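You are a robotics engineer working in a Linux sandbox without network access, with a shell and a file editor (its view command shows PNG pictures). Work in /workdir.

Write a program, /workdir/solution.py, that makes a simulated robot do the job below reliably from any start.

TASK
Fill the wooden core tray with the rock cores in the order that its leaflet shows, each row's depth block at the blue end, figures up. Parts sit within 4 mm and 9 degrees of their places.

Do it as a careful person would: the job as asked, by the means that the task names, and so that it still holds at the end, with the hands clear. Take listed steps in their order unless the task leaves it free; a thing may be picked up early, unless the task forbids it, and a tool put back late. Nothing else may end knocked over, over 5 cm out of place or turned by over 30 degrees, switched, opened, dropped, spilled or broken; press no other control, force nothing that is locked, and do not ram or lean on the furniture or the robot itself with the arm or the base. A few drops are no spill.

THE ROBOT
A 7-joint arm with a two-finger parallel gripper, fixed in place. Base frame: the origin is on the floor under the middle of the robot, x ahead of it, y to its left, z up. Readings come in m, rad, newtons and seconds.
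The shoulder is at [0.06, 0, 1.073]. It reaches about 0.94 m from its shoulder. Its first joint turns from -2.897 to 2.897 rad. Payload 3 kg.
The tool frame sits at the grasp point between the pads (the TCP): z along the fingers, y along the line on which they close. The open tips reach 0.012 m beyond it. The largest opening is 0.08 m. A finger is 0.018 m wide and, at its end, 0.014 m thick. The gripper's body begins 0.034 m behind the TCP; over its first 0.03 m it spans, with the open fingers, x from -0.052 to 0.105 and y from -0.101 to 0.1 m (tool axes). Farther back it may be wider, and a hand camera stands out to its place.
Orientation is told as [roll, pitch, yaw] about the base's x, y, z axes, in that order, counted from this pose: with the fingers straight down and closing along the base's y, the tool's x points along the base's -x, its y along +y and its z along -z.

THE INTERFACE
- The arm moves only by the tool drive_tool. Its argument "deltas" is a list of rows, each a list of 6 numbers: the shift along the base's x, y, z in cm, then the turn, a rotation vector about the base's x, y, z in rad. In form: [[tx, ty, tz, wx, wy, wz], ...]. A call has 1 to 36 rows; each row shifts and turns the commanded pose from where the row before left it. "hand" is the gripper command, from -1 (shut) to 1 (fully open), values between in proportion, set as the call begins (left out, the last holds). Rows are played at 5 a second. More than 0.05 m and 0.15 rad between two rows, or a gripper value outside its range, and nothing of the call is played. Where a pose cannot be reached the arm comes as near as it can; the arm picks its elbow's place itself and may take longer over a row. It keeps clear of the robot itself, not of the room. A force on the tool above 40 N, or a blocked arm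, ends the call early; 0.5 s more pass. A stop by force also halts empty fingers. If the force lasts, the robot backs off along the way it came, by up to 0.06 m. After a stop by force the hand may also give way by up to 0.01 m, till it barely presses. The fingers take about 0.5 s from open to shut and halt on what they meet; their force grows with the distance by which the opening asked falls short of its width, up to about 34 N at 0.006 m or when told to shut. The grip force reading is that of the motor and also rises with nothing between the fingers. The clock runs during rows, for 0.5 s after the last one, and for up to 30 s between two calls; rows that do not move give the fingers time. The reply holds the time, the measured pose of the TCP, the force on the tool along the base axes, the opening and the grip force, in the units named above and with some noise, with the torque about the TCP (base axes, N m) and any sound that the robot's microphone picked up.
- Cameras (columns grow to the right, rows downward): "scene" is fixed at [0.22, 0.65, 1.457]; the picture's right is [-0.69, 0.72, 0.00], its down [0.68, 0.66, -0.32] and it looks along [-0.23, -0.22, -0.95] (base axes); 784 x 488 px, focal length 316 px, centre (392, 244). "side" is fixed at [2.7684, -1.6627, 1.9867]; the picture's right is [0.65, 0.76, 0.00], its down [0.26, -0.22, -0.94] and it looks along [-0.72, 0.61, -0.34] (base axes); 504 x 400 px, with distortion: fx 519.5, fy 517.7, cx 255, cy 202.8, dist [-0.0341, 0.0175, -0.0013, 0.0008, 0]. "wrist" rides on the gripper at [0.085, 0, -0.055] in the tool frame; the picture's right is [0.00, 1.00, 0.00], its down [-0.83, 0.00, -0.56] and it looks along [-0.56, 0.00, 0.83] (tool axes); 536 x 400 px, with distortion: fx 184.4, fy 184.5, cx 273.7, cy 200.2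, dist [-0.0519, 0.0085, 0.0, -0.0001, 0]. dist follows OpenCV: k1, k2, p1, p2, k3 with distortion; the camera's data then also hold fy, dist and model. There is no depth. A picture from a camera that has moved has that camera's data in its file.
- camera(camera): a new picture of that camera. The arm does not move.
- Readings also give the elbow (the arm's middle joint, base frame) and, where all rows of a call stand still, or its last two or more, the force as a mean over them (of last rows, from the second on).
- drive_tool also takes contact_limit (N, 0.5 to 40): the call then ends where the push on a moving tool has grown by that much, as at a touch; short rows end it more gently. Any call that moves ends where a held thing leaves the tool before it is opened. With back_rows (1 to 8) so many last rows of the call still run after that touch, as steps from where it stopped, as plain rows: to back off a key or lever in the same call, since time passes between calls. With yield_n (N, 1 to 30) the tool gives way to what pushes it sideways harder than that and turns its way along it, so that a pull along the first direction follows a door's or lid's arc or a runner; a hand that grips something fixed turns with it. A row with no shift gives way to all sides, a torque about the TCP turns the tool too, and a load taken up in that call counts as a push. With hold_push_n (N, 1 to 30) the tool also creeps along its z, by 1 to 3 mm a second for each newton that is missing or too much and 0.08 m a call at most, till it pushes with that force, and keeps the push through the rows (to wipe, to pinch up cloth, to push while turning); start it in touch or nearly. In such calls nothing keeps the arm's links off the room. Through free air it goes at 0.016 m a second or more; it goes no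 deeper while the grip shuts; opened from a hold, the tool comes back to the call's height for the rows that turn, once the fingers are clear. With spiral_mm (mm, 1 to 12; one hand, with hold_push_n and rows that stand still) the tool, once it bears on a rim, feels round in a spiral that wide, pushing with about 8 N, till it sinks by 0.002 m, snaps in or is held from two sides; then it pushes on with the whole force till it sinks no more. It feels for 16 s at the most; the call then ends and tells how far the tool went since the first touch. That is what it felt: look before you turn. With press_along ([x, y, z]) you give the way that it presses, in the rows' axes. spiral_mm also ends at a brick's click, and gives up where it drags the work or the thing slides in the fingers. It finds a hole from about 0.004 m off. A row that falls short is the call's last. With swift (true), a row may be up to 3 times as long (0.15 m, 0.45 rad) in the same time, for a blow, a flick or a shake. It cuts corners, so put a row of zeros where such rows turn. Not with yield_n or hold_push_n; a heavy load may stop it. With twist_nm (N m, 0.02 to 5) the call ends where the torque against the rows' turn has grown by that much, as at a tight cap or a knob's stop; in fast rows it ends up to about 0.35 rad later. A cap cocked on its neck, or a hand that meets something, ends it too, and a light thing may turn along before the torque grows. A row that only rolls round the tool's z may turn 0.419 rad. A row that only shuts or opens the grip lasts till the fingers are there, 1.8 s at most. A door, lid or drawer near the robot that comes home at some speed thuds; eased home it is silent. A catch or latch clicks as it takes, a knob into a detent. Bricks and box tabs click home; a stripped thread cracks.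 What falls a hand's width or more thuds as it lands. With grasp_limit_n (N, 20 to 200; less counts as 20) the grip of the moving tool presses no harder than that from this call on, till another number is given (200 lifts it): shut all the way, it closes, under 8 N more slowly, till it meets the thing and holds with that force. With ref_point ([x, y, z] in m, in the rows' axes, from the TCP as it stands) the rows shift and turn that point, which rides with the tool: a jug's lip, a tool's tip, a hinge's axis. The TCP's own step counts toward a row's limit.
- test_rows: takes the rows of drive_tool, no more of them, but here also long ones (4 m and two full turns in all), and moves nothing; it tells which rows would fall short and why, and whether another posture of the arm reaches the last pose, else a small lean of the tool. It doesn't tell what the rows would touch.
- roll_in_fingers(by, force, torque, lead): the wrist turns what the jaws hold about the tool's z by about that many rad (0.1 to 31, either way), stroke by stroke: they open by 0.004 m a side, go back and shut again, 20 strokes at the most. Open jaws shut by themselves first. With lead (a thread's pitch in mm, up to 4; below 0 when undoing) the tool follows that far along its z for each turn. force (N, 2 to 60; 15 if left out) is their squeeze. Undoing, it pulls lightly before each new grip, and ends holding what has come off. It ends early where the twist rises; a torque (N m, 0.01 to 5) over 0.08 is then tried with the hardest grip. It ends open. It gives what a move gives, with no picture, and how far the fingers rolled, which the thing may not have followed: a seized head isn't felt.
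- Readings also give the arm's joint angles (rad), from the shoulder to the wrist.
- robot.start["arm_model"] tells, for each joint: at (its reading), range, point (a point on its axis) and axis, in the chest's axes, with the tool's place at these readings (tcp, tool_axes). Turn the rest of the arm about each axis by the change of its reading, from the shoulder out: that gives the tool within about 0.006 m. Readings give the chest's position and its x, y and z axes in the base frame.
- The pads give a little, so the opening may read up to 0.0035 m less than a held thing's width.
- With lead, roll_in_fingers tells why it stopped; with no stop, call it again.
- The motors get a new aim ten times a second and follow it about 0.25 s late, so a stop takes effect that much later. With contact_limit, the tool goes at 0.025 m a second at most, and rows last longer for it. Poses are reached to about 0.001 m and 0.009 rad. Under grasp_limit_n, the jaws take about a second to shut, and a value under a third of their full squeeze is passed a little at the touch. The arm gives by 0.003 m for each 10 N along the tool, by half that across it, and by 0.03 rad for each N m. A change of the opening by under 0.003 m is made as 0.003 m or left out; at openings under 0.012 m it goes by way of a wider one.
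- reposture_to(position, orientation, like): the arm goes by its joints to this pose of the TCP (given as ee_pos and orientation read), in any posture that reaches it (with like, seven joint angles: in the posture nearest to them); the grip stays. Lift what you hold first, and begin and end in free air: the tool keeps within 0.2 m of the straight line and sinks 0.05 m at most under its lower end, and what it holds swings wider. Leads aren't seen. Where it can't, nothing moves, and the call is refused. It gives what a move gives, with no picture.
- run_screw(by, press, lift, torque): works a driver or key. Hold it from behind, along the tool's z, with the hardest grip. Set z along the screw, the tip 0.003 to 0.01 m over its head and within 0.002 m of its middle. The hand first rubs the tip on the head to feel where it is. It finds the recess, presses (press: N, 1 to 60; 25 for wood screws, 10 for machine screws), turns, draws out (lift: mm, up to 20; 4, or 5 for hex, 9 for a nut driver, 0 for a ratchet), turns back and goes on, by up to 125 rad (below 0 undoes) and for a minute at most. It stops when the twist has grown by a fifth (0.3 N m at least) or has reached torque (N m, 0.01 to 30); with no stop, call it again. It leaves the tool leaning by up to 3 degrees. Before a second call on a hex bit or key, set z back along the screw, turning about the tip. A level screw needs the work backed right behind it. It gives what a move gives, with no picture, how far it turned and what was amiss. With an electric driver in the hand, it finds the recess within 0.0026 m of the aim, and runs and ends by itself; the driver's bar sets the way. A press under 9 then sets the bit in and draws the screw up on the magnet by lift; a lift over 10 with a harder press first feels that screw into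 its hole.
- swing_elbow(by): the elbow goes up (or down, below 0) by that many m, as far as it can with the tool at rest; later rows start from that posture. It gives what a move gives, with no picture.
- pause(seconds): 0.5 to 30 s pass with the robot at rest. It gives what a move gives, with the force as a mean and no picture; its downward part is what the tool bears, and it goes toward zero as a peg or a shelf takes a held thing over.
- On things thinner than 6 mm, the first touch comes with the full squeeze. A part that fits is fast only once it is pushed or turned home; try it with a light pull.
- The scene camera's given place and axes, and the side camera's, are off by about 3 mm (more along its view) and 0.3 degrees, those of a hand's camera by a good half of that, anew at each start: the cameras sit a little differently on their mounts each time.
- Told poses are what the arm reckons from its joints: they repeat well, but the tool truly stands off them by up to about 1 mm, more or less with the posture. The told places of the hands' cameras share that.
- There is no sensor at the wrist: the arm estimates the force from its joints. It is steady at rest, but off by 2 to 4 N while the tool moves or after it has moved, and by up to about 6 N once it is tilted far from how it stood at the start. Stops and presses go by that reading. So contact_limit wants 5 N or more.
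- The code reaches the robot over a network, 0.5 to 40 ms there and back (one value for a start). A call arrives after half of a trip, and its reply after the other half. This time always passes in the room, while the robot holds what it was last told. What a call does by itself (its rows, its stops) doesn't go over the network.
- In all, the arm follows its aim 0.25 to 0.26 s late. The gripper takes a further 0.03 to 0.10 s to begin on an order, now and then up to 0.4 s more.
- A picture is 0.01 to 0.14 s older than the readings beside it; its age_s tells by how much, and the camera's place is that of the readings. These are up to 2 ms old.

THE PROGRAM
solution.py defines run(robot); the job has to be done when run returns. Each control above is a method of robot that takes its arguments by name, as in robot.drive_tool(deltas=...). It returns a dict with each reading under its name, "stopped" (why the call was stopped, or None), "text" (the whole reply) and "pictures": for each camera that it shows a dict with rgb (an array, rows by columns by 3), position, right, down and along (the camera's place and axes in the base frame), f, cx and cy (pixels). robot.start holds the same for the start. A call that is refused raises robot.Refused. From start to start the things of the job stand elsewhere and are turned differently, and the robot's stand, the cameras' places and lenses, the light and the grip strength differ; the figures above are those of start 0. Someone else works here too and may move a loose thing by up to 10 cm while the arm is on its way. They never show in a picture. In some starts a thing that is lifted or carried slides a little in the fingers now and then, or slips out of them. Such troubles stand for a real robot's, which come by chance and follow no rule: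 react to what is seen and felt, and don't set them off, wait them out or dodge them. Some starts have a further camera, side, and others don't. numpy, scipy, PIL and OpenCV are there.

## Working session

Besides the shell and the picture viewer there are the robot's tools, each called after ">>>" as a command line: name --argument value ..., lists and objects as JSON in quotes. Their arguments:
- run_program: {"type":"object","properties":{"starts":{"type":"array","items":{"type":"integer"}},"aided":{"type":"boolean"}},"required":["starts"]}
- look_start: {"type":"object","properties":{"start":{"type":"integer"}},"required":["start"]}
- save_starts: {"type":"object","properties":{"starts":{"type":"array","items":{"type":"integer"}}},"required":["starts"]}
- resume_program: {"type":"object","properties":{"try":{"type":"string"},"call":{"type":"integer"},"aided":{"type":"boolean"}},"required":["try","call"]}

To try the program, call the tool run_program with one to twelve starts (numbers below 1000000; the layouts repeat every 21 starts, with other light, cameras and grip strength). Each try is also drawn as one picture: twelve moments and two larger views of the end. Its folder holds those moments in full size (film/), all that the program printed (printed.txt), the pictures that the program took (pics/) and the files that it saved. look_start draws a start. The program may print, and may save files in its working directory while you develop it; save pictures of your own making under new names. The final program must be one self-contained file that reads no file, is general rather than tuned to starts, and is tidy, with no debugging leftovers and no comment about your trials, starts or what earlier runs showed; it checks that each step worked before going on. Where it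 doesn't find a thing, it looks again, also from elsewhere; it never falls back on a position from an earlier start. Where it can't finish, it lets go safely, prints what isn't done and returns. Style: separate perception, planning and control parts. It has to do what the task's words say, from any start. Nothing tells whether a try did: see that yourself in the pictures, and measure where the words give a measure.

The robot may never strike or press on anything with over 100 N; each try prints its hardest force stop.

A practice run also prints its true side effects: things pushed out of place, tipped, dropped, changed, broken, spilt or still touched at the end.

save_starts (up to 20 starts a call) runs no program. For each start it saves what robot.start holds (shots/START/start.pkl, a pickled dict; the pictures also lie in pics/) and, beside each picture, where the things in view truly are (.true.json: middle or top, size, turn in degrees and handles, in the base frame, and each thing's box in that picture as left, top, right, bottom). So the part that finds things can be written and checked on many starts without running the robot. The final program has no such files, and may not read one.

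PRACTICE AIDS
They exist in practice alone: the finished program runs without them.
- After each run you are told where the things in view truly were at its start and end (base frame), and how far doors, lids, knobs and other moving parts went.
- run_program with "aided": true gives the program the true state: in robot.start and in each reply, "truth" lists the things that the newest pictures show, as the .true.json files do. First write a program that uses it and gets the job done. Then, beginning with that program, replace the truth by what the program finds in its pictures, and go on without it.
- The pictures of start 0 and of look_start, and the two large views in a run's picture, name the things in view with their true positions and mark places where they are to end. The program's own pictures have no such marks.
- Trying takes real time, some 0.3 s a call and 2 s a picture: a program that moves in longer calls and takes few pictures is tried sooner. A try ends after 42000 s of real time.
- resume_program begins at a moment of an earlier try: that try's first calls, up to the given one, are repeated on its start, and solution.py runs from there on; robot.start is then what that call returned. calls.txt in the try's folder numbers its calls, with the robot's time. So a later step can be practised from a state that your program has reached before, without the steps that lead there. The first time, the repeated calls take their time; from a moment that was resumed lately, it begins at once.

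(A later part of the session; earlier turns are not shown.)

```bash
cd /workdir/dev; ls; wc -l src/*; cat build.sh; python rep.py 013 | head -60
```

```text
b2.py
b3.py
bench.py
build.sh
cal6.pkl
col.pkl
colfit.py
colours.py
colplot.py
d.sh
ed.py
fit_tray.py
geo0.py
l.png
leaf0.py
lib.py
m_a.png
m_b.png
m_c.png
m_d.png
mischief.py
mot.py
o.png
p2.py
p3.py
plan.py
probe.py
rec.py
rel.py
rep.py
replay.py
src
src_v1
src_v3
survey0.py
t.png
t1.py
t2.py
t3.py
t4.py
t5.py
t6.py
t7.py
t8.py
t9.py
tb6.pkl
util.py
   54 src/a_head.py
  273 src/b_geometry.py
   93 src/c_view.py
   98 src/d_edges.py
   53 src/e_furniture.py
  183 src/f_parts.py
  252 src/g_scene.py
   70 src/h_paths.py
  351 src/i_planner.py
   79 src/k_control.py
  348 src/m_job.py
 1854 total
#!/bin/bash
# usage: build.sh [final]
cd /workdir/dev
cat src/*.py > lib.py
if [ "$1" = final ]; then cp lib.py ../solution.py; else cat lib.py rec.py > ../solution.py; fi
== 013_start2 [467] cpu 2438.0462
   [129]   short row 10 the force on the tool  [-0.2, 0.8, 2.5]
   [130] DRAGGED [-0.1, 1.0, 0.4]
   [148]   short row 10 the force on the tool  [0.7, 0.7, 2.5]
   [149] DRAGGED [0.1, 0.8, 0.3]
   [169]   short row 14 the force on the tool  [0.4, -0.2, 2.0]
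   [170] PICKED yell tilt 0 w [38.0, 46.0, 37.2] grip [-3.1, -0.0, 7.0] twist 2.7 direct False
   [171] ASIDE yell [0.4575, -0.1403, 0.0167]
   [202] PICKED yell tilt 50 w [36.0, 50.0, 36.0] grip [-8.0, -0.0, 3.0] twist -1.4 direct False
   [203] ASIDE yell [0.4526, -0.1423, 0.0197]
   [245] PICKED red tilt 0 w [38.0, 52.0, 37.2] grip [-3.0, 0.0, 7.7] twist -0.2 direct False
   [246] ASIDE red [0.4576, -0.1403, 0.0174]
   [278] PICKED red tilt 50 w [36.0, 50.0, 36.0] grip [-8.0, 0.0, 2.3] twist -1.4 direct False
   [279] ASIDE red [0.4529, -0.1422, 0.0191]
   [331] DRAGGED [-0.9, 0.9, 0.3]
   [344] DRAGGED [-0.3, 1.0, 0.6]
   [356]   short row 10 the force on the tool  [0.7, 0.3, 2.2]
   [357] DRAGGED [-1.0, 1.3, 0.4]
   [370] DRAGGED [2.5, -1.2, 0.4]
   [383] DRAGGED [-1.0, 2.0, 0.5]
   [396] DRAGGED [1.7, -1.5, 0.4]
   [409] DRAGGED [-0.2, 0.9, 0.3]
   [421]   short row 10 the force on the tool  [0.9, 0.8, 2.6]
   [422] DRAGGED [1.5, -0.2, 0.6]
   [435] DRAGGED [-0.3, 0.5, 0.3]
   [449] PICKED sand40 tilt 50 w [36.0, 50.0, 36.0] grip [-12.0, 0.0, 5.8] twist 1.2 direct False
   [450] ASIDE sand40 [0.4867, -0.1302, 0.0209]
   [456]   short None [-1.6, 0.1, -7.6]
   [458]   short None [-44.7, -64.0, -40.1]
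   [458] SETBACK the arm did not arrive (it fell short)
   [459]   short None [-17.1, -4.4, -58.7]
   [459] SETBACK the arm did not arrive (it fell short)
   [460]   short None [-71.8, -69.9, -68.4]
   [460] SETBACK the arm did not arrive (it fell short)
   [461]   short None [-14.4, 3.9, -53.5]
   [461] SETBACK the arm did not arrive (it fell short)
   [462]   short None [-67.5, -33.2, -39.4]
   [462] SETBACK the arm did not arrive (it fell short)
   [463]   short None [12.8, -8.8, -86.8]
   [463] SETBACK the arm did not arrive (it fell short)
   [464]   short None [2.2, -21.1, -63.1]
   [464] SETBACK the arm did not arrive (it fell short)
   [465]   short None [-74.9, -20.7, -51.4]
   [465] SETBACK the arm did not arrive (it fell short)
   [466]   short None [-58.9, -33.6, -36.2]
   [466] SETBACK the arm did not arrive (it fell short)
   [467]   short None [97.2, -136.6, -3.2]
   [467] SETBACK the arm did not arrive (it fell short)
   seen x -1.3 -0.3 -1.0 84.9 494.3 -255.6 -415.2 -76.7 450.9 -455.9 142.0 386.5 -262.6 316.7 -470.6 -515.5 max xy 537.9
   true x -1.3 -0.6 -1.1 85.4 495.0 -255.7 -416.3 -77.0 451.1 -456.3 142.8 387.2 -263.6 317.2 -470.6 -515.7 max 538.3 maxy 212.7
```

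```bash
cd /workdir/dev; cat src/a_head* src/b_geometry* src/c_view*
```

```text
"""Fills the core tray with its depth blocks and rock cores as the leaflet shows.

Parts of this file: the things of the job, geometry, perception, planning, control, and the job
itself. Lengths are in m, angles in rad, poses in the base frame unless said otherwise.
"""
import copy
import itertools

import cv2
import numpy as np
from scipy import ndimage
from scipy.spatial import ConvexHull
from scipy.spatial.transform import Rotation

# ======================================================================================
# The things of the job
# ======================================================================================

TABLE_Z = 0.74
CORE_RADIUS = 0.018
BLOCK_HALF = np.array([0.009, 0.018, 0.019])  # the figures are on its +z face
LEAFLET_HALF = np.array([0.210, 0.1485, 0.0005])  # printed on its +z face
LEAFLET_SLOPE = np.radians(60)

# Tray frame: origin under its middle, x from the blue end along the rows, z up.
ROW_LENGTH = 0.300
ROW_PITCH = 0.055
WALL = 0.015
FLOOR_TOP, DIVIDER_TOP, END_TOP = 0.015, 0.029, 0.041
TRAY_HALF = np.array([ROW_LENGTH / 2 + WALL, 1.5 * ROW_PITCH + WALL / 2])

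# The leaflet's plan: for each row, from the tray's +y side on, the colour of its depth block and
# then its cores, counted from the blue end.
PLAN = (
    ("red", ("sandstone", 0.095), ("sandstone", 0.040), ("sandstone", 0.065), ("limestone", 0.072)),
    ("yellow", ("limestone", 0.048), ("limestone", 0.096), ("schist", 0.048), ("schist", 0.080)),
    ("white", ("basalt", 0.068), ("basalt", 0.040), ("granite", 0.040), ("granite", 0.072), ("gneiss", 0.052)),
)

# Lightness, redness and yellowness against the table top (see Palette): mean and spread.
COLOURS = {
    "red": ((-0.70, 0.630, -0.015), (0.50, 0.170, 0.035)),
    "yellow": ((-0.60, 0.135, 0.850), (0.38, 0.032, 0.220)),
    "white": ((-0.10, 0.000, 0.000), (0.30, 0.016, 0.020)),
    "sandstone": ((-0.80, 0.342, 0.373), (0.32, 0.036, 0.058)),
    "limestone": ((-0.20, 0.055, 0.156), (0.30, 0.019, 0.026)),
    "schist": ((-0.68, -0.220, 0.119), (0.32, 0.045, 0.035)),
    "basalt": ((-1.20, -0.048, -0.122), (0.30, 0.024, 0.032)),
    "granite": ((-0.48, 0.281, 0.011), (0.38, 0.032, 0.030)),
    "gneiss": ((-0.54, -0.055, -0.093), (0.25, 0.019, 0.024)),
    "wood": ((-0.52, 0.125, 0.185), (0.30, 0.028, 0.052)),
    "blue": ((-0.70, -0.177, -0.384), (0.32, 0.055, 0.080)),
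}
LOOK_ALIKES = {"basalt": "gneiss", "gneiss": "basalt", "red": "granite"}

# ======================================================================================
# Geometry
# ======================================================================================

X, Y, Z = np.eye(3)


def norm(v):
    return np.linalg.norm(v, axis=-1)


def unit(v):
    return v / np.maximum(norm(v), 1e-12)[..., None]


def turn(vector):
    return Rotation.from_rotvec(vector).as_matrix()


def turn_vector(matrix):
    return Rotation.from_matrix(matrix).as_rotvec()


def turn_onto(a, b):
    """The shortest turn that takes direction a to direction b."""
    return turn(unit(np.cross(a, b)) * np.arctan2(norm(np.cross(a, b)), a @ b))


def frame(y, z):
    return np.stack(np.broadcast_arrays(np.cross(y, z), y, z), -1)


def heading(angle):
    return np.array([np.cos(angle), np.sin(angle), 0.0])


def bearing(v):
    return np.arctan2(v[1], v[0])


def at_height(point, z):
    return np.array([point[0], point[1], z])


def lattice(*axes):
    return np.stack(np.meshgrid(*axes, indexing="ij"), -1).reshape(-1, len(axes))


class Pose:
    """A frame: its origin p and its axes, the columns of R."""

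    def __init__(self, p=(0.0, 0.0, 0.0), R=np.eye(3)):
        self.p = np.array(p, float)
        self.R = np.array(R, float)

    def __matmul__(self, other):
        return Pose(self.outer(other.p), self.R @ other.R)

    def inverse(self):
        return Pose(-self.p @ self.R, self.R.T)

    def outer(self, points):
        return points @ self.R.T + self.p

    def inner(self, points):
        return (points - self.p) @ self.R

    def shifted(self, shift):
        return Pose(self.p + shift, self.R)

    def nudged(self, step):
        """Shifted by step[:3] and turned by step[3:], both in its own axes."""
        return self @ Pose(step[:3], turn(step[3:]))

    def step_to(self, other):
        return np.r_[self.inner(other.p), turn_vector(self.R.T @ other.R)]


def dot(a, b):
    return np.sum(a * b, -1)


def spread_along(half, spacing):
    """A column of evenly spaced places between -half and half."""
    return np.linspace(-half, half, max(2, int(2 * half / spacing)) + 2)[1:-1, None]


def joined(pieces):
    """Joins pieces of outline, each given as points, their directions and a count of faces."""
    batch = np.broadcast_shapes(*[np.shape(column)[:-2] for piece in pieces for column in piece])
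    pieces = [np.broadcast_arrays(*piece, np.zeros(batch + (1, 3)))[:3] for piece in pieces]
    points, runs, faces = [np.concatenate(column, -2) for column in zip(*pieces)]
    return points, runs, faces[..., 0]


class Box:
    """A box about `middle`, square to the frame that it is given in."""

    def __init__(self, half, middle=(0.0, 0.0, 0.0), chamfer=0.0):
        self.chamfer = chamfer
        self.half = np.array(half, float)
        self.middle = np.array(middle, float)

    def depth(self, eye, rays):
        """Multiple of each ray at which it enters the shape; infinite where it misses."""
        eye = eye - self.middle.astype(rays.dtype)
        near, far = -np.inf, np.inf
        for k, half in enumerate(self.half.tolist()):
            slope = 1 / np.where(rays[..., k] == 0, 1e-12, rays[..., k])
            middle, reach = -eye[..., k] * slope, half * np.abs(slope)
            near, far = np.maximum(near, middle - reach), np.minimum(far, middle + reach)
        return np.where((near < far) & (near > 0), near, np.inf)

    def distance(self, points):
        beyond = np.abs(points - self.middle) - self.half
        return norm(np.maximum(beyond, 0)) + np.minimum(beyond.max(-1), 0)

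    def edges(self, eye, spacing):
        """Points on the edges, their directions, and how many faces next to them the eye sees."""
        eye = (eye - self.middle)[..., None, None, :]
        pieces = []
        for k, a, b in itertools.product(range(3), (-1, 1), (-1, 1)):
            sides, run = np.roll([0, a, b], k), np.eye(3)[k]
            points = self.middle + sides * (self.half - self.chamfer / 2) + run * spread_along(self.half[k], spacing)
            pieces.append((points, run, np.sum(sides * eye > self.half, -1)))
        return joined(pieces)

    def extent(self, way):
        """How far the shape reaches from its middle in a direction."""
        return np.abs(way) @ self.half

    def surface(self, spacing=0.009):
        grid = lattice(*[np.linspace(-1, 1, 2 + int(2 * half / spacing)) for half in self.half])
        return self.middle + grid[np.abs(grid).max(1) == 1] * self.half


class Cylinder:
    """A core: its axis is x."""

    ROUGHNESS = (0.0011, 0.0002)  # by which its broken ends and its side look smaller than they are

    def __init__(self, length):
        self.half = np.array([length / 2, CORE_RADIUS, CORE_RADIUS])

    def depth(self, eye, rays):
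        a = rays[..., 1] ** 2 + rays[..., 2] ** 2 + 1e-12
        b = rays[..., 1] * eye[..., 1] + rays[..., 2] * eye[..., 2]
        square = b * b - a * (eye[..., 1] ** 2 + eye[..., 2] ** 2 - CORE_RADIUS ** 2)
        root = np.sqrt(np.maximum(square, 0))
        slope = 1 / np.where(rays[..., 0] == 0, 1e-12, rays[..., 0])
        middle, reach = -eye[..., 0] * slope, float(self.half[0]) * np.abs(slope)
        near = np.maximum((-b - root) / a, middle - reach)
        far = np.minimum((-b + root) / a, middle + reach)
        return np.where((near < far) & (near > 0), near, np.inf)

    def distance(self, points):
        along = np.abs(points[..., 0]) - self.half[0]
        across = np.hypot(points[..., 1], points[..., 2]) - CORE_RADIUS
        outside = np.hypot(np.maximum(along, 0), np.maximum(across, 0))
        return outside + np.minimum(np.maximum(along, across), 0)

    @staticmethod
    def _spokes(angles):
        return np.stack([0 * angles, np.cos(angles), np.sin(angles)], -1)

    def edges(self, eye, spacing):
        half, radius = self.half[:2] - self.ROUGHNESS
        eye = eye[..., None, :]
        spokes = self._spokes(np.arange(0, 2 * np.pi, spacing / radius))
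        in_front = (dot(spokes, eye) > radius)[..., None].astype(int)
        pieces = [(end * half * X + radius * spokes, np.cross(X, spokes), in_front + (end * eye[..., :1] > half))
                  for end in (-1, 1)]
        grazing = np.arccos(radius / np.maximum(norm(eye[..., 1:]), radius))
        for side in (-1, 1):
            flank = radius * self._spokes(np.arctan2(eye[..., 2], eye[..., 1]) + side * grazing)
            pieces.append((flank + X * spread_along(half, spacing), X, 1))
        return joined(pieces)

    def extent(self, way):
        return np.abs(way[..., 0]) * self.half[0] + norm(way[..., 1:]) * CORE_RADIUS

    def surface(self):
        ring = CORE_RADIUS * self._spokes(np.arange(16) * np.pi / 8)
        return np.vstack([ring + X * x for x in np.linspace(-1, 1, 7) * self.half[0]])


class TrayShape:
    """The tray's floor, its four long walls and its two ends."""

    def __init__(self):
        self.floor = Box([*TRAY_HALF, FLOOR_TOP / 2], Z * FLOOR_TOP / 2)
        self.dividers = [Box([ROW_LENGTH / 2, WALL / 2, DIVIDER_TOP / 2],
                             [0, k * ROW_PITCH, DIVIDER_TOP / 2]) for k in (-1.5, -0.5, 0.5, 1.5)]
        self.ends = [Box([WALL / 2, TRAY_HALF[1], END_TOP / 2],
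                         [k * (ROW_LENGTH + WALL) / 2, 0, END_TOP / 2]) for k in (-1, 1)]
        self.boxes = [self.floor] + self.dividers + self.ends
        self.half = np.array([*TRAY_HALF, END_TOP])

    def depth(self, eye, rays):
        return np.min([box.depth(eye, rays) for box in self.boxes], 0)

    def distance(self, points):
        return np.min([box.distance(points) for box in self.boxes], 0)

    def edges(self, eye, spacing):
        """The long upper edges of all walls, which show from anywhere above."""
        pieces = []
        for boxes, along, across, sparse in ((self.dividers, X, Y, 3), (self.ends, Y, X, 1)):
            for box, side in itertools.product(boxes, (-1, 1)):
                middle = box.middle + (Z + side * across) * box.half
                pieces.append((middle + along * spread_along(along @ box.half, spacing * sparse), along, 1))
        return joined(pieces)

    def extent(self, way):
        return 0 * way[..., 0]


class Body:
    """A shape at a pose; the pose is None while it is not known."""

    def __init__(self, shape, pose=None):
        self.shape = shape
        self.pose = pose

    def depth(self, eye, rays):
        return self.shape.depth(self.pose.inner(eye), rays @ self.pose.R)

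    def distance(self, points):
        return self.shape.distance(self.pose.inner(points))

    def at(self, pose):
        twin = copy.copy(self)
        twin.pose = pose
        return twin


def nearest_depth(bodies, eye, rays):
    depth = np.full(rays.shape[:-1], np.inf)
    for body in bodies:
        depth = np.minimum(depth, body.depth(eye, rays))
    return depth


class Part(Body):
    """A core or a depth block, and its place in the tray."""

    def __init__(self, material, length=None):
        self.is_core = length is not None
        super().__init__(Cylinder(length) if self.is_core else Box(BLOCK_HALF, chamfer=0.0007))
        self.material = material
        self.name = f"{1000 * length:.0f} mm {material} core" if self.is_core else f"{material} depth block"
        self.length = 2 * self.shape.half[0]
        self.place = None
        self.last_seen = None

    def points(self):
        return self.pose.outer(self.shape.surface())

    def bottom(self):
        return self.pose.p[2] - self.shape.extent(self.pose.R[2])


def planned_parts():
    """All parts in the order of the leaflet's steps, evenly spaced along their rows."""
    rows = [[Part(colour)] + [Part(*core) for core in cores] for colour, *cores in PLAN]
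    for row, y in zip(rows, (ROW_PITCH, 0, -ROW_PITCH)):
        gap = (ROW_LENGTH - sum(part.length for part in row)) / (len(row) + 1)
        x = -ROW_LENGTH / 2
        for part in row:
            x += gap + part.length
            part.place = np.array([x - part.length / 2, y, FLOOR_TOP + part.shape.half[2]])
    return [rows[k][0] for k in (1, 0, 2)] + [core for row in rows for core in row[1:]]


# ======================================================================================
# Perception: pictures
# ======================================================================================

FINGER_PROFILE = ((0.0120, 0.0145), (-0.006, 0.0170), (-0.021, 0.0265), (-0.036, 0.0265))  # z, thickness
FINGER_HALF_WIDTH = 0.0095


def camera_pose(picture):
    return Pose(picture["position"], np.transpose([picture[k] for k in ("right", "down", "along")]))


def sample(image, pixels, method=cv2.INTER_LINEAR):
    """The image at pixel places (column, row), given in an array of any shape."""
    flat = np.asarray(pixels, np.float32).reshape(-1, 2)
    count, width = len(flat), 256
    padded = np.pad(flat, ((0, width - count % width), (0, 0))).reshape(-1, width, 2)
    values = cv2.remap(image, padded, None, method, borderMode=cv2.BORDER_REPLICATE)
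    values = values.reshape((-1,) + image.shape[2:])[:count]
    return values.reshape(pixels.shape[:-1] + image.shape[2:])


class View:
    """One picture with the camera that took it."""

    def __init__(self, picture):
        self.rgb = np.asarray(picture["rgb"], np.float32)
        self.told = self.pose = camera_pose(picture)
        self.focal = np.array([picture["f"], picture.get("fy", picture["f"])])
        self.centre = np.array([picture["cx"], picture["cy"]]) - 0.5
        self.lens = np.array(picture.get("dist", np.zeros(5)), float)
        self.size = np.array(self.rgb.shape[1::-1])
        self.open = np.pad(np.ones(self.size[::-1] - 4, np.uint8), 2)
        red, green, blue = np.log(self.rgb + 12).transpose(2, 0, 1)
        self.light = (red + green + blue) / 3
        hues = cv2.GaussianBlur(np.dstack([2 * (red - green), 1.5 * (blue - green)]), (0, 0), 0.7)
        self.tones = np.dstack([1.7 * np.exp(0.8 * (self.light - np.median(self.light))), hues])
        self.blueness = cv2.GaussianBlur(blue - red, (0, 0), 0.7)
        self.likeness, self.hints, self._slants = {}, {}, {}

    def slant(self, blur):
        """Cosine and sine of twice the direction across each edge, fading over `blur` pixels."""
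        if blur not in self._slants:
            dx, dy = [cv2.Sobel(self.tones, -1, k, 1 - k, scale=0.25) for k in (1, 0)]
            slant = np.dstack([dot(dx, dx) - dot(dy, dy), 2 * dot(dx, dy)])
            slant *= (self.open / (cv2.dilate(norm(slant), np.ones((3, 3))) + 0.004))[..., None]
            self._slants[blur] = cv2.GaussianBlur(slant, (0, 0), blur) * (0.4 + blur)
        return self._slants[blur]

    def _bend(self, flat):
        k1, k2, p1, p2, k3 = self.lens
        x, y = flat[..., 0], flat[..., 1]
        r2 = np.minimum(x * x + y * y, 6.0)
        scale = 1 + r2 * (k1 + r2 * (k2 + r2 * k3))
        return np.stack([x * scale + 2 * p1 * x * y + p2 * (r2 + 2 * x * x),
                         y * scale + 2 * p2 * x * y + p1 * (r2 + 2 * y * y)], -1)

    def project(self, points):
        local = self.pose.inner(points)
        flat = np.clip(local[..., :2] / np.maximum(local[..., 2:], 1e-6), -5, 5)
        return self._bend(flat) * self.focal + self.centre

    def rays(self, pixels):
        bent = (pixels - self.centre) / self.focal
        flat = bent
        for _ in range(6):
            flat = flat + bent - self._bend(flat)
        return unit(np.concatenate([flat, np.ones_like(flat[..., :1])], -1)) @ self.pose.R.T

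    def on_level(self, pixels, z):
        """Where the pixels' rays come down to height z."""
        rays = self.rays(pixels)
        return self.pose.p + rays * (z - self.pose.p[2]) / np.minimum(rays[..., 2:], -1e-3)

    def shows(self, pixels):
        """Which pixel places lie in the picture and are not covered by the hand."""
        return sample(self.open, pixels, cv2.INTER_NEAREST) > 0

    def cover(self, corners):
        hull = cv2.convexHull(np.round(self.project(corners)).astype(np.int32))
        cv2.fillConvexPoly(self.open, hull, 0)
        cv2.polylines(self.open, [hull], True, 0, 5)

    def cover_hand(self, tool, gap):
        """Blanks out the fingers and the gripper's body."""
        for side, pair in itertools.product((-1, 1), itertools.pairwise(FINGER_PROFILE)):
            self.cover(tool.outer(np.array([
                (x, side * (gap / 2 + y), z) for z, thickness in pair for y in (0, thickness)
                for x in (-FINGER_HALF_WIDTH, FINGER_HALF_WIDTH + 0.001)])))
        rim = self.project(tool.outer(np.array([0.009, 0, -0.0315])))
        self.open[int(rim[1]) - 2:] = 0
```

```bash
cd /workdir/dev; cat src/h_paths* src/k_control*
```

```text
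# ======================================================================================
# Planning: reach and paths
# ======================================================================================

WRIST_BACK, WRIST_SIDE = 0.207, 0.088  # the wrist's centre lies this far behind and beside the TCP
SPAN_RANGE = (0.232, 0.718)  # usable distances from the shoulder to the wrist's centre
TWIST_RANGE = (-2.04, 3.61)  # usable turns of the hand, counted from its camera facing the robot


class Reach:
    """Which tool poses the arm can take. Works on single poses and on arrays of them."""

    def __init__(self, shoulder):
        self.shoulder = np.array(shoulder, float)

    def outward(self, p):
        return unit((p - self.shoulder) * (1, 1, 0))

    def _ahead(self, p, z):
        way = p - self.shoulder
        return unit(way - z * np.sum(way * z, -1, keepdims=True))

    def span(self, p, R):
        z = R[..., 2]
        return norm(p - WRIST_BACK * z - WRIST_SIDE * self._ahead(p, z) - self.shoulder)

    def twist(self, p, R):
        ahead = self._ahead(p, R[..., 2])
        angle = np.arctan2(-np.sum(ahead * R[..., 1], -1), -np.sum(ahead * R[..., 0], -1))
        lowest = np.mean(TWIST_RANGE) - np.pi
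        return (angle - lowest) % (2 * np.pi) + lowest

    def allows(self, p, R):
        span, twist = self.span(p, R), self.twist(p, R)
        bent = dot(self._ahead(p, R[..., 2]), self.outward(p)) > 0.1
        bent &= dot(unit(p - self.shoulder), R[..., 2]) < 0.975
        return (bent & (SPAN_RANGE[0] < span) & (span < SPAN_RANGE[1])
                & (TWIST_RANGE[0] < twist) & (twist < TWIST_RANGE[1]))

    def pose(self, p, z, twist):
        """The tool at p with its fingers along z and its hand turned by `twist`."""
        x = -turn(-z * twist) @ self._ahead(p, z)
        return Pose(p, frame(np.cross(z, x), z))

    def between(self, a, b, share):
        """The pose part way from a to b, with the hand turning the way that its joint allows."""
        p = a.p + share * (b.p - a.p)
        radii = [norm((q - self.shoulder)[:2]) for q in (a.p, b.p, p)]
        p = p + self.outward(p) * max(min(radii[0], radii[1], 0.4) - radii[2], 0)
        z = unit(a.R[:, 2] + share * (b.R[:, 2] - a.R[:, 2]))
        pose = self.pose(p, z, (1 - share) * self.twist(a.p, a.R) + share * self.twist(b.p, b.R))
        return pose.shifted(-self.outward(p) * max(self.span(pose.p, pose.R) - SPAN_RANGE[1], 0))

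    def path(self, stations, stride):
        """Poses, one for each row of a call, that ease from station to station."""
        poses = []
        for a, b in itertools.pairwise(stations):
            count = max(1, int(np.ceil(1.3 * norm(b.p - a.p) / stride)))
            while True:
                even = np.arange(1, count + 1) / count
                leg = [self.between(a, b, s) for s in even - 0.04 * np.sin(2 * np.pi * even)]
                steps = np.array([c.step_to(d) for c, d in itertools.pairwise([a] + leg)])
                excess = max(norm(steps[:, 3:]).max() / 0.14, norm(steps[:, :3]).max() / 0.048)
                if excess <= 1 or count > 150:
                    break
                count = int(count * excess) + 1
            poses += leg
        return poses


# ======================================================================================
# Control
# ======================================================================================

TOUCH = 8.0  # N by which the force grows at a touch


class Setback(Exception):
    """A step did not go as planned; `lasting` if trying again at once is unlikely to help."""

    def __init__(self, reason, lasting=False):
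        super().__init__(reason)
        self.lasting = lasting


class Arm:
    """Moves the tool, works the fingers and takes pictures."""

    def __init__(self, robot):
        self.robot = robot
        self._read(robot.start)
        chest = Pose(robot.start["chest position"], np.transpose(robot.start["chest axes"]))
        self.reach = Reach(chest.outer(np.array(robot.start["arm_model"]["point"][1])))
        self.camera = self.tool.inverse() @ camera_pose(robot.start["pictures"]["wrist"])
        self.mount = Pose()

    def _read(self, reply):
        self.tool = Pose(reply["ee_pos"], Rotation.from_euler("xyz", reply["orientation"]).as_matrix() @ TOOL_DOWN)
        self.gap = reply["finger_gap"]
        self.stopped = reply["stopped"]

    def _drive(self, rows, gap=None, **options):
        if gap is not None:
            options["hand"] = 2 * min(gap / FULL_GAP, 1) - 1
        try:
            self._read(self.robot.drive_tool(deltas=rows.tolist(), **options))
        except self.robot.Refused as refusal:
            raise Setback(f"a move was refused ({refusal})") from refusal

    def _play(self, poses, **options):
        """Drives through the poses; False if the arm was stopped or fell short."""
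        calls = int(np.ceil(len(poses) / 36))
        for indices in np.array_split(np.arange(len(poses)), calls):
            leg = [self.tool] + [poses[i] for i in indices]
            rows = np.array([np.r_[100 * (b.p - a.p), turn_vector(b.R @ a.R.T)]
                             for a, b in itertools.pairwise(leg)])
            rows /= np.maximum(1, np.maximum(norm(rows[:, :3]) / 4.95, norm(rows[:, 3:]) / 0.149))[:, None]
            self._drive(rows, **options)
            miss = self.tool.step_to(leg[-1])
            if self.stopped or norm(miss[:3]) > 0.006 or norm(miss[3:]) > 0.05:
                return False
        return True

    def move(self, *stations, stride=0.045, **options):
        poses = self.reach.path([self.tool, *stations], stride)
        return self._play(poses + poses[-1:], **options)

    def feel_to(self, *stations):
        """Moves slowly and stops at a touch."""
        return self.move(*stations, stride=0.005, contact_limit=TOUCH)

    def wipe_to(self, pose):
        """Moves level while pressing down lightly."""
        level = Pose(at_height(pose.p, self.tool.p[2]), pose.R)
        self.move(level, stride=0.003, hold_push_n=TOUCH, press_along=[0, 0, -1])

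    def set_gap(self, gap):
        self._drive(np.zeros((3 if gap else 4, 6)), gap)

    def overview(self):
        return View(self.robot.camera(camera="scene")["pictures"]["scene"])

    def look(self):
        view = View(self.robot.camera(camera="wrist")["pictures"]["wrist"])
        view.pose = view.told @ self.mount
        view.cover_hand(self.tool, self.gap)
        return view
```

```bash
cd /workdir/dev; cat src/i_planner*
```

```text
# ======================================================================================
# Planning: views, grasps and routes
# ======================================================================================

FULL_GAP = 0.08
TOOL_DOWN = np.diag([-1.0, 1.0, -1.0])
CARRY_Z = TABLE_Z + 0.064  # whatever travels stays above this
STEEPEST = np.radians(50)  # the hand leans no farther
WORK_AREA = np.array([(-0.56, -0.23), (0.62, 0.42)])  # of the table, in the tray's frame at the start
HAND_BODY = np.vstack([
    Box((0.023, 0.102, 0.013), (0, 0, -0.047)).surface(0.018),
    Box((0.033, 0.102, 0.025), (0, 0, -0.085)).surface(0.03),
    Box((0.039, 0.024, 0.031), (0.064, 0, -0.079)).surface(0.02),  # camera
    Box((0.016, 0.036, 0.033), (-0.037, 0, -0.077)).surface(0.018),
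    Box((0.060, 0.060, 0.080), (0, 0, -0.190)).surface(0.05),  # wrist
])
HAND_CORNERS = HAND_BODY[ConvexHull(HAND_BODY).vertices]
LEAFLET_STAND = Box(LEAFLET_HALF + (0.004, 0.004, 0.08), -0.078 * Z)

# Camera places for measuring the tray: x, y, z in its frame, the hand's turn and its lean.
TRAY_VIEWS = ((0, -0.03, 0.28, 1.57, -0.3), (0, -0.05, 0.22, 1.57, 0.4), (-0.14, 0, 0.2, 0.25, 0),
              (0, 0.06, 0.22, 4.41, -0.3), (0.14, 0, 0.2, 3.14, 0))


def finger_points(gap):
    levels = np.array([0.0122, 0.006, 0, -0.006, -0.013, -0.021, -0.033])
    thickness = np.interp(-levels, *np.transpose(FINGER_PROFILE) * [[-1], [1]])
    return np.array([(x * FINGER_HALF_WIDTH, side * (gap / 2 + share * thick), z)
                     for z, thick in zip(levels, thickness)
                     for x, side, share in itertools.product((-1, 0, 1), (-1, 1), (0, 0.5, 1))])


def placed(points, p, R):
    """The points of a frame, for each of its poses p, R."""
    return p[:, None] + points @ R.transpose(0, 2, 1)


def cheapest(costs, surcharge, chunk=60):
    """Index of the least cost plus surcharge, which is worked out only where it may matter."""
    best, least = None, np.inf
    order = np.argsort(costs)
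    for start in range(0, len(order), chunk):
        indices = order[start:start + chunk]
        if costs[indices[0]] >= least:
            break
        totals = costs[indices] + surcharge(indices)
        if totals.min() < least:
            best, least = indices[totals.argmin()], totals.min()
    return best


class Grasp:
    """A way to take a part: the tool's pose and opening, and how the part then sits in the tool."""

    def __init__(self, part, tool, width, opening):
        self.part, self.tool, self.width, self.opening = part, tool, width, opening
        grip = tool.inverse() @ part.pose
        if part.is_core and abs(grip.R[1, 0]) > 0.7:
            grip.R = frame(X, -Z)
        elif part.is_core:
            top = unit(np.cross(grip.R[:, 0], Y))
            grip.R = frame(Y, -top * np.sign(top[2] + 1e-9))
        if grip.R[0, 0] < 0:
            grip.R = grip.R * (-1, -1, 1)
        self.grip = grip

    def load(self):
        return self.grip.outer(self.part.shape.surface())

    def upper_side(self):
        """The side of the part, in the tool's axes, that is to be up when it is set down."""
        sides = np.vstack([self.grip.R.T, -self.grip.R.T])
        return sides[2] if sides[2, 2] < -0.68 else sides[sides[:, 2].argmin()]

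    def sequel(self):
        """In the tool's frame, the grasp that rights the part once it is set down; None if it needs none."""
        up, (axis, _, top) = self.upper_side(), self.grip.R.T
        if up @ top > 0.5:
            return None
        aside = axis if up @ top < -0.5 else top
        back = np.cos(STEEPEST) * up + np.sin(STEEPEST) * aside
        return Pose(self.grip.p + up * self.part.shape.extent(up @ self.grip.R), frame(np.cross(up, aside), -back))

    def suits_tray(self):
        """Whether the part, so held, can be let go just above the tray's floor."""
        tips = self.grip.inner(finger_points(self.width))
        drop = DIVIDER_TOP - self.part.place[2] - tips[:, 2].min()
        beside_wall = tips[tips[:, 2] + self.part.place[2] + max(drop, 0) < END_TOP, 0] + self.part.place[0]
        return (abs(self.grip.R[1, 1]) > 0.9 and self.grip.R[2, 2] < -0.94 and drop < 0.007
                and np.all(np.abs(beside_wall) < ROW_LENGTH / 2))


class Planner:
    """Chooses tool poses that the arm can reach and that keep the hand off the things of the scene."""

    def __init__(self, scene, reach, camera):
        self.scene, self.reach, self.camera = scene, reach, camera
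        self.failures = []  # tool poses at which something went wrong

    def _handicap(self, p, R):
        """The cost of poses p, R that are out of reach, nearly so, or like ones that have failed."""
        costs = 60 * np.maximum(self.reach.span(p, R) - 0.705, 0)
        costs += 5 * np.maximum(np.abs(self.reach.twist(p, R) - np.mean(TWIST_RANGE)) - 2.65, 0)
        for pose in self.failures:
            costs += 1.5 * (np.einsum("nij,ij->n", R, pose.R) > 2.9) * (norm(p - pose.p) < 0.04)
        over_table = p[:, 2] + (R[:, 2] @ HAND_CORNERS.T).min(1) > TABLE_Z
        return np.where(self.reach.allows(p, R) & over_table, costs, np.inf)

    def _distance(self, points, without, within=0.04):
        """For each row of points, how far they stay from the bodies and from the walls round the table."""
        scene = self.scene
        flat = scene.table.inner(points)[..., :2]
        low, high = np.minimum(WORK_AREA[0], scene.span[0] - 0.11), np.maximum(WORK_AREA[1], scene.span[1] + 0.11)
        least = np.minimum(flat[..., 0] - low[0], (high - flat).min(-1)).min(1) + 0.015
        rows = np.broadcast_to(np.arange(len(points))[:, None], points.shape[:2])
        if scene.leaflet:
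            least = np.minimum(least, Body(LEAFLET_STAND, scene.leaflet.pose).distance(points).min(1))
        bodies = scene.bodies(scene.leaflet, *without)
        low = points[..., 2] < max(body.pose.p[2] for body in bodies) + 0.05 + within
        points, rows = points[low], rows[low]
        for body in bodies:
            near = dot(points - body.pose.p, points - body.pose.p) < (norm(body.shape.half) + within) ** 2
            np.minimum.at(least, rows[near], body.distance(points[near]))
        return least

    def clearance(self, p, R, fingers, without=(), floor=np.inf):
        """The hand's clearance at poses p, R. Under the fingers, the ground is no higher than `floor`."""
        body, fingers = placed(HAND_BODY, p, R), placed(fingers, p, R)
        ground = self.scene.ground.height
        return np.min([self._distance(body, without) - 0.002,
                       self._distance(fingers, without),
                       (body[..., 2] - ground(body)).min(1),
                       4 * (fingers[..., 2] - np.minimum(ground(fingers), floor)).min(1),
                       norm((body - self.reach.shoulder)[..., :2]).min(1) - 0.14], 0)

    # ---- views ----

    def tray_view(self, x, y, z, yaw, lean):
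        R = self.scene.tray.pose.R @ turn(Z * yaw) @ turn(-Y * lean) @ TOOL_DOWN
        p = self.scene.tray.pose.outer(np.array([x, y, z])) - R @ self.camera.p
        while self.reach.span(p, R) > 0.68:
            p = p - 0.01 * self.reach.outward(p)
        return self.reach.pose(p, R[:, 2], np.clip(self.reach.twist(p, R), *TWIST_RANGE))

    def vantage(self, target, way, distance, like):
        """A pose, turned much as `like`, whose camera sees the target from about `way` and `distance`."""
        yaw, lean, down, aside, farther = lattice(np.arange(24) * np.pi / 12, (-0.6, -0.3, 0, 0.3, 0.6),
                                                  (0.1, 0.3, 0.5), (-0.35, 0, 0.35), (1, 1.3, 1.7)).T
        R = turn((yaw + bearing(like.R[:, 1]))[:, None] * Z) @ turn(lean[:, None] * Y) @ TOOL_DOWN
        sights = np.einsum("nij,nj->ni", R, unit(np.column_stack([-np.sin(down), aside, np.cos(down)])))
        p = target - sights * distance * farther[:, None] - R @ self.camera.p
        costs = (norm(sights + way) + 0.3 * np.abs(lean) + 0.3 * np.abs(aside) + farther
                 + 0.15 * np.abs(self.reach.twist(p, R) - self.reach.twist(like.p, like.R)) + self._handicap(p, R))
        costs[(self.reach.span(p, R) > 0.69) | (p[:, 2] < CARRY_Z + 0.035)] = np.inf
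        fingers = finger_points(FULL_GAP)
        best = cheapest(costs, lambda k: np.where(self.clearance(p[k], R[k], fingers) > 0.018, 0, np.inf))
        return None if best is None else Pose(p[best], R[best])

    # ---- grasps ----

    @staticmethod
    def _closings(part):
        """Lines along which the fingers may close on the part, with its width there and a cost."""
        axis = part.pose.R[:, 0]
        if not part.is_core:
            return [(part.pose.R[:, k], 2 * BLOCK_HALF[k], float(k != 1))
                    for k in range(3) if abs(part.pose.R[2, k]) < 0.72]
        if abs(axis[2]) > 0.9:
            return [(unit(np.cross(heading(a), axis)), 2 * CORE_RADIUS, 0) for a in np.arange(8) * np.pi / 8]
        side = unit(np.cross(Z, axis))
        closings = [(turn(axis * roll) @ side, 2 * CORE_RADIUS, 1.5 * abs(roll) + 6 * roll ** 2)
                    for roll in np.linspace(-0.4, 0.4, 9)]
        if part.length < FULL_GAP - 0.006:
            closings += [(turn(Z * yaw) @ axis, part.length, 1.3 + 8 * abs(yaw)) for yaw in (0, -0.13, 0.13)]
        return closings

    def _grasp_options(self, part):
        """Arrays of tool places, tool axes, widths, openings and costs."""
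        options = []
        top = part.pose.R[:, 2]
        toppled = abs(part.pose.R[2, 0]) > 0.9 if part.is_core else top[2] < 0.7
        for (line, width, cost), sign in itertools.product(self._closings(part), (-1, 1)):
            y = sign * line
            up = unit((Z if toppled or abs(top @ y) > 0.7 else top) @ (np.eye(3) - np.outer(y, y)))
            ahead = np.cross(up, y)
            high, long = part.shape.extent(up @ part.pose.R), part.shape.extent(ahead @ part.pose.R)
            if part.is_core and not toppled:
                rises, shift = np.array([0.006, 0.0075, 0.009]), 0
            else:
                rises, shift = high - np.array([0.007, 0.012, 0.004, 0.001]), 0.003
            shifts = [shift] + [s for s in (0, -0.007, 0.007, -0.014, 0.014, -0.022, 0.022) if abs(s) < long - 0.008]
            pitch, along, rise, margin = lattice(
                np.linspace(-STEEPEST, STEEPEST, 21), np.unique(shifts), rises, (0.007, 0.004, 0.002)).T
            back = np.outer(np.cos(pitch), up) + np.outer(np.sin(pitch), ahead)
            p = part.pose.p + np.outer(along, ahead) + np.outer(rise, up)
            opening = np.minimum(width + 2 * margin, FULL_GAP)
            costs = cost + 30 * np.abs(along - shift) + 150 * np.abs(rise - rises[0]) + 0.0012 / margin
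            if not toppled:
                costs += 1.5 * np.abs(pitch) + (np.abs(pitch) > 0.2) + 0.2 * (np.abs(pitch) > 0.01)
            else:
                rights = np.abs(np.sin(pitch)) if part.is_core or top[2] < -0.7 else back @ top
                costs += np.where(rights > 0.7, 4 * (1 - rights), 4 + 1.5 * np.abs(pitch))
            options.append((p, frame(y, -back), np.full(len(p), width), opening, costs))
        return [np.concatenate(column) for column in zip(*options)]

    def grasp(self, part, without=()):
        """The best grasp of the part; None if there is none."""
        p, R, widths, openings, costs = self._grasp_options(part)
        costs += self._handicap(p, R) + 0.03 * np.abs(self.reach.twist(p, R) - 1.2)
        costs[~self.reach.allows(p + 0.06 * Z, R)] = np.inf
        fingers = {opening: finger_points(opening) for opening in np.unique(openings)}

        def surcharge(k):
            points = np.array([fingers[opening] for opening in openings[k]])
            room = np.min([self.clearance(p[k] + lift * Z, R[k], points, (part, *without), part.bottom() + 0.005)
                           for lift in (0, 0.012, 0.06)], 0)
            room = np.minimum(room, part.distance(placed(HAND_BODY, p[k], R[k])).min(1) + 0.002)
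            return np.where(room > -0.0005, 300 * np.maximum(0.004 - room, 0), np.inf)

        best = cheapest(costs, surcharge)
        return None if best is None else Grasp(part, Pose(p[best], R[best]), widths[best], openings[best])

    def hindrance(self, part):
        """A neighbour that is best taken away so that the part can be grasped; None if dragging is better."""
        movable = [other for other in self.scene.neighbours(part, 0.035) if self.grasp(other)]
        movable.sort(key=lambda other: (self.scene.is_seated(other), self.grasp(part, [other]) is None))
        if movable and not (self.scene.is_seated(movable[0]) and self.drag(part)):
            return movable[0]
        return None

    def _free_spots(self, part, near, wanted):
        """Bare spots of the table, and a cost for how far each is from `near` and from having the room wanted."""
        scene = self.scene
        spots = scene.ground.grid[::3, ::3].reshape(-1, 3)
        flat, radius = scene.table.inner(spots)[:, :2], norm((spots - self.reach.shoulder)[:, :2])
        inside = np.minimum(flat - WORK_AREA[0], WORK_AREA[1] - flat).min(1) - 0.02 * (1 + part.is_core)
        usable = (inside > 0) & (radius > 0.3) & (radius < 0.74) & scene.ground.is_bare(spots)
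        spots = spots[usable]
        room = self._distance(spots[:, None] + 0.02 * Z, [part], wanted)
        costs = (norm(spots - near) + norm(spots - scene.tray.pose.p) + 2.5 * np.maximum(1 - room / wanted, 0)
                 + 15 * np.maximum(0.07 - inside[usable], 0) + 4 * np.maximum(0.42 - radius[usable], 0))
        return spots[room > 0.025], costs[room > 0.025]

    def set_down(self, grasp, tool):
        """A tool pose that stands the held part on a free spot, right way up or ready to be righted."""
        scene, part, grip = self.scene, grasp.part, grasp.grip
        up, sequel = grasp.upper_side(), grasp.sequel()
        pitch = np.arctan2(up[0], -up[2])
        spots, spot_costs = self._free_spots(part, tool.p, 0.12 if sequel or abs(pitch) > 0.5 else 0.06)
        tipping = np.arctan2(*part.shape.extent(np.array([np.cross(Y, up), up]) @ grip.R))
        leans = np.unique(np.minimum(np.linspace(0, 0.62 * tipping, 4), abs(pitch)))  # from which it drops level
        spot, yaw, lean = lattice(np.arange(len(spots)), np.arange(16) * np.pi / 8, leans).T
        spot, upright = spot.astype(int), scene.table.R @ turn(yaw[:, None] * Z) @ TOOL_DOWN

        def standing(R):
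            return spots[spot] + part.shape.extent((R @ grip.R)[:, 2])[:, None] * Z - R @ grip.p, R

        p, R = standing(upright @ turn((pitch - np.sign(pitch) * lean)[:, None] * Y))
        tools = [(p, R)]
        if sequel:
            level_p, level_R = standing(upright @ turn(pitch * Y))
            tools.append((level_p + level_R @ sequel.p, level_R @ sequel.R))
        costs = spot_costs[spot] + 5 * lean + 0.1 * np.abs(self.reach.twist(p, R) - self.reach.twist(tool.p, tool.R))
        costs += sum(self._handicap(at + lift * Z, axes) for at, axes in tools for lift in (0, 0.07))
        fingers = finger_points(min(grasp.width + 0.014, FULL_GAP))

        def surcharge(k):
            load = placed(grasp.load(), p[k], R[k])
            around = load + 0.012 * unit(load - load.mean(1, keepdims=True))
            hand = np.array([self.clearance(at[k] + 0.002 * Z, axes[k], fingers, [part]) for at, axes in tools])
            return (np.where(hand > 0.003, 100 * np.maximum(0.008 - hand, 0), np.inf).sum(0)
                    + 150 * np.maximum(0.03 - self._distance(load, [part]), 0)
                    + 10 * np.mean(~scene.ground.is_bare(around), 1))

        best = cheapest(costs, surcharge)
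        return None if best is None else Pose(p[best], R[best])

    def drag(self, part):
        """Tool poses between which the shut fingers drag the part, by its top, away from what hems it in."""
        ways = [self.scene.tray.pose.R @ heading(angle) for angle in np.arange(16) * np.pi / 8]
        steps = np.array([0.025 * way for way in ways])
        moved = np.array([self._distance(part.points() + share * steps[:, None], [part]) for share in (0, 0.5, 1)])
        steps = steps[moved.min(0) > min(moved[0, 0], 0) - 0.002]
        ends = part.pose.p + steps
        worth = (self._distance(at_height(part.pose.p, part.bottom() + 0.025) + steps[:, None], [part]).clip(0, 0.06)
                 - 0.1 * norm(ends - self.scene.tray.pose.p)
                 + [self.grasp(part.at(part.pose.shifted(step)), [part]) is not None for step in steps])
        yaw, lean = lattice(np.arange(16) * np.pi / 8, (0, 0.3, 0.6)).T
        R = self.scene.tray.pose.R @ turn(yaw[:, None] * Z) @ TOOL_DOWN @ turn(lean[:, None] * Y)
        fingers = finger_points(0)
        p = at_height(part.pose.p, 2 * part.pose.p[2] - part.bottom()) - np.outer((R[:, 2] @ fingers.T).min(1), Z)
        for step in steps[np.argsort(-worth)]:
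            room = np.min([self.clearance(p + share * step, R, fingers, [part]) for share in (0, 0.5, 1)], 0)
            costs = self._handicap(p, R) + lean + np.where(room > 0, 100 * np.maximum(0.004 - room, 0), np.inf)
            if np.isfinite(costs.min()):
                start = Pose(p[costs.argmin()], R[costs.argmin()])
                return start, start.shifted(step)
        return None

    def seat(self, grasp, x, lift=0.0):
        """The tool pose that has the held part at x in its row, `lift` over its seat or as low as it goes."""
        part = grasp.part
        tips = grasp.grip.inner(finger_points(grasp.width))[:, 2].min()
        z = max(part.place[2] + lift, DIVIDER_TOP + 0.0019 - tips)
        return self.scene.tray.pose @ Pose((x, part.place[1], z)) @ grasp.grip.inverse()

    def lowering(self, grasp, nudge):
        """Tool poses that take the held part down into its row, `nudge` off where it would go.

        It goes down well clear of what is next to it and is then moved along the row, shoving on a
        neighbour that is a little in its way. It ends a little towards the blue end, which leaves
        room for the row's last core."""
        part, clear = grasp.part, 0.004
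        low, high = self.scene.room_for(part)
        wall = (ROW_LENGTH - part.length) / 2
        x = np.clip(low + 0.0005, part.place[0] - 0.0008, part.place[0])
        x = np.clip(x, -wall + 0.0015, wall - 0.0015) + nudge
        entry = np.clip(np.clip(x, -wall + clear, wall - clear), low + clear, high - clear)
        if high - low < 2 * clear:
            entry = (low + high) / 2 + nudge
        lift = END_TOP - FLOOR_TOP + 0.003 if abs(entry) > wall - clear + 0.001 else 0.017
        return [self.seat(grasp, *station) for station in ((entry, 0.044), (entry, lift), (x, lift), (x, 0))]

    # ---- routes ----

    def raised(self, tool, points):
        """The pose straight above, at which the hand and the given points of the tool are at carrying height."""
        return tool.shifted(Z * max(CARRY_Z - tool.outer(np.vstack([points, HAND_BODY]))[:, 2].min(), 0))

    def route(self, start, goal, points):
        """Stations that lead to the goal, with a detour towards the robot or upward where needed."""
        routes, table = [], self.scene.table
        detours = ((0, 0), (0, 0.02), (0.05, 0), (0.1, 0), (0.05, 0.04), (0.16, 0.01), (0, 0.07),
                   (0.1, 0.07), (0.22, 0.03), (0.16, 0.12), (0.05, 0.25))
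        for (back, up), upright in itertools.product(detours, (False, True)):
            vias = [end.shifted(up * Z - np.clip(table.inner(end.p)[1] + 0.04, 0, back) * table.R[:, 1])
                    for end in (start, goal)]
            if upright:
                middle = self.reach.between(*vias, 0.5)
                vias.insert(1, self.reach.pose(middle.p, -Z, self.reach.twist(middle.p, middle.R)))
            stations = [via for via in vias if min(norm(via.p - start.p), norm(via.p - goal.p)) > 0] + [goal]
            poses = [start] + self.reach.path([start, *stations], 0.02)
            p, R = np.array([pose.p for pose in poses]), np.array([pose.R for pose in poses])
            room = self.clearance(p, R, points)
            least = room.min() - 0.006 * (not self.reach.allows(p[2:-1], R[2:-1]).all())
            if least == room.min() >= min(0.009, room[0] - 0.001, room[-1] - 0.001):
                return stations
            routes.append((min(least, 0.006), stations))
        return max(routes, key=lambda route: route[0])[1]
```

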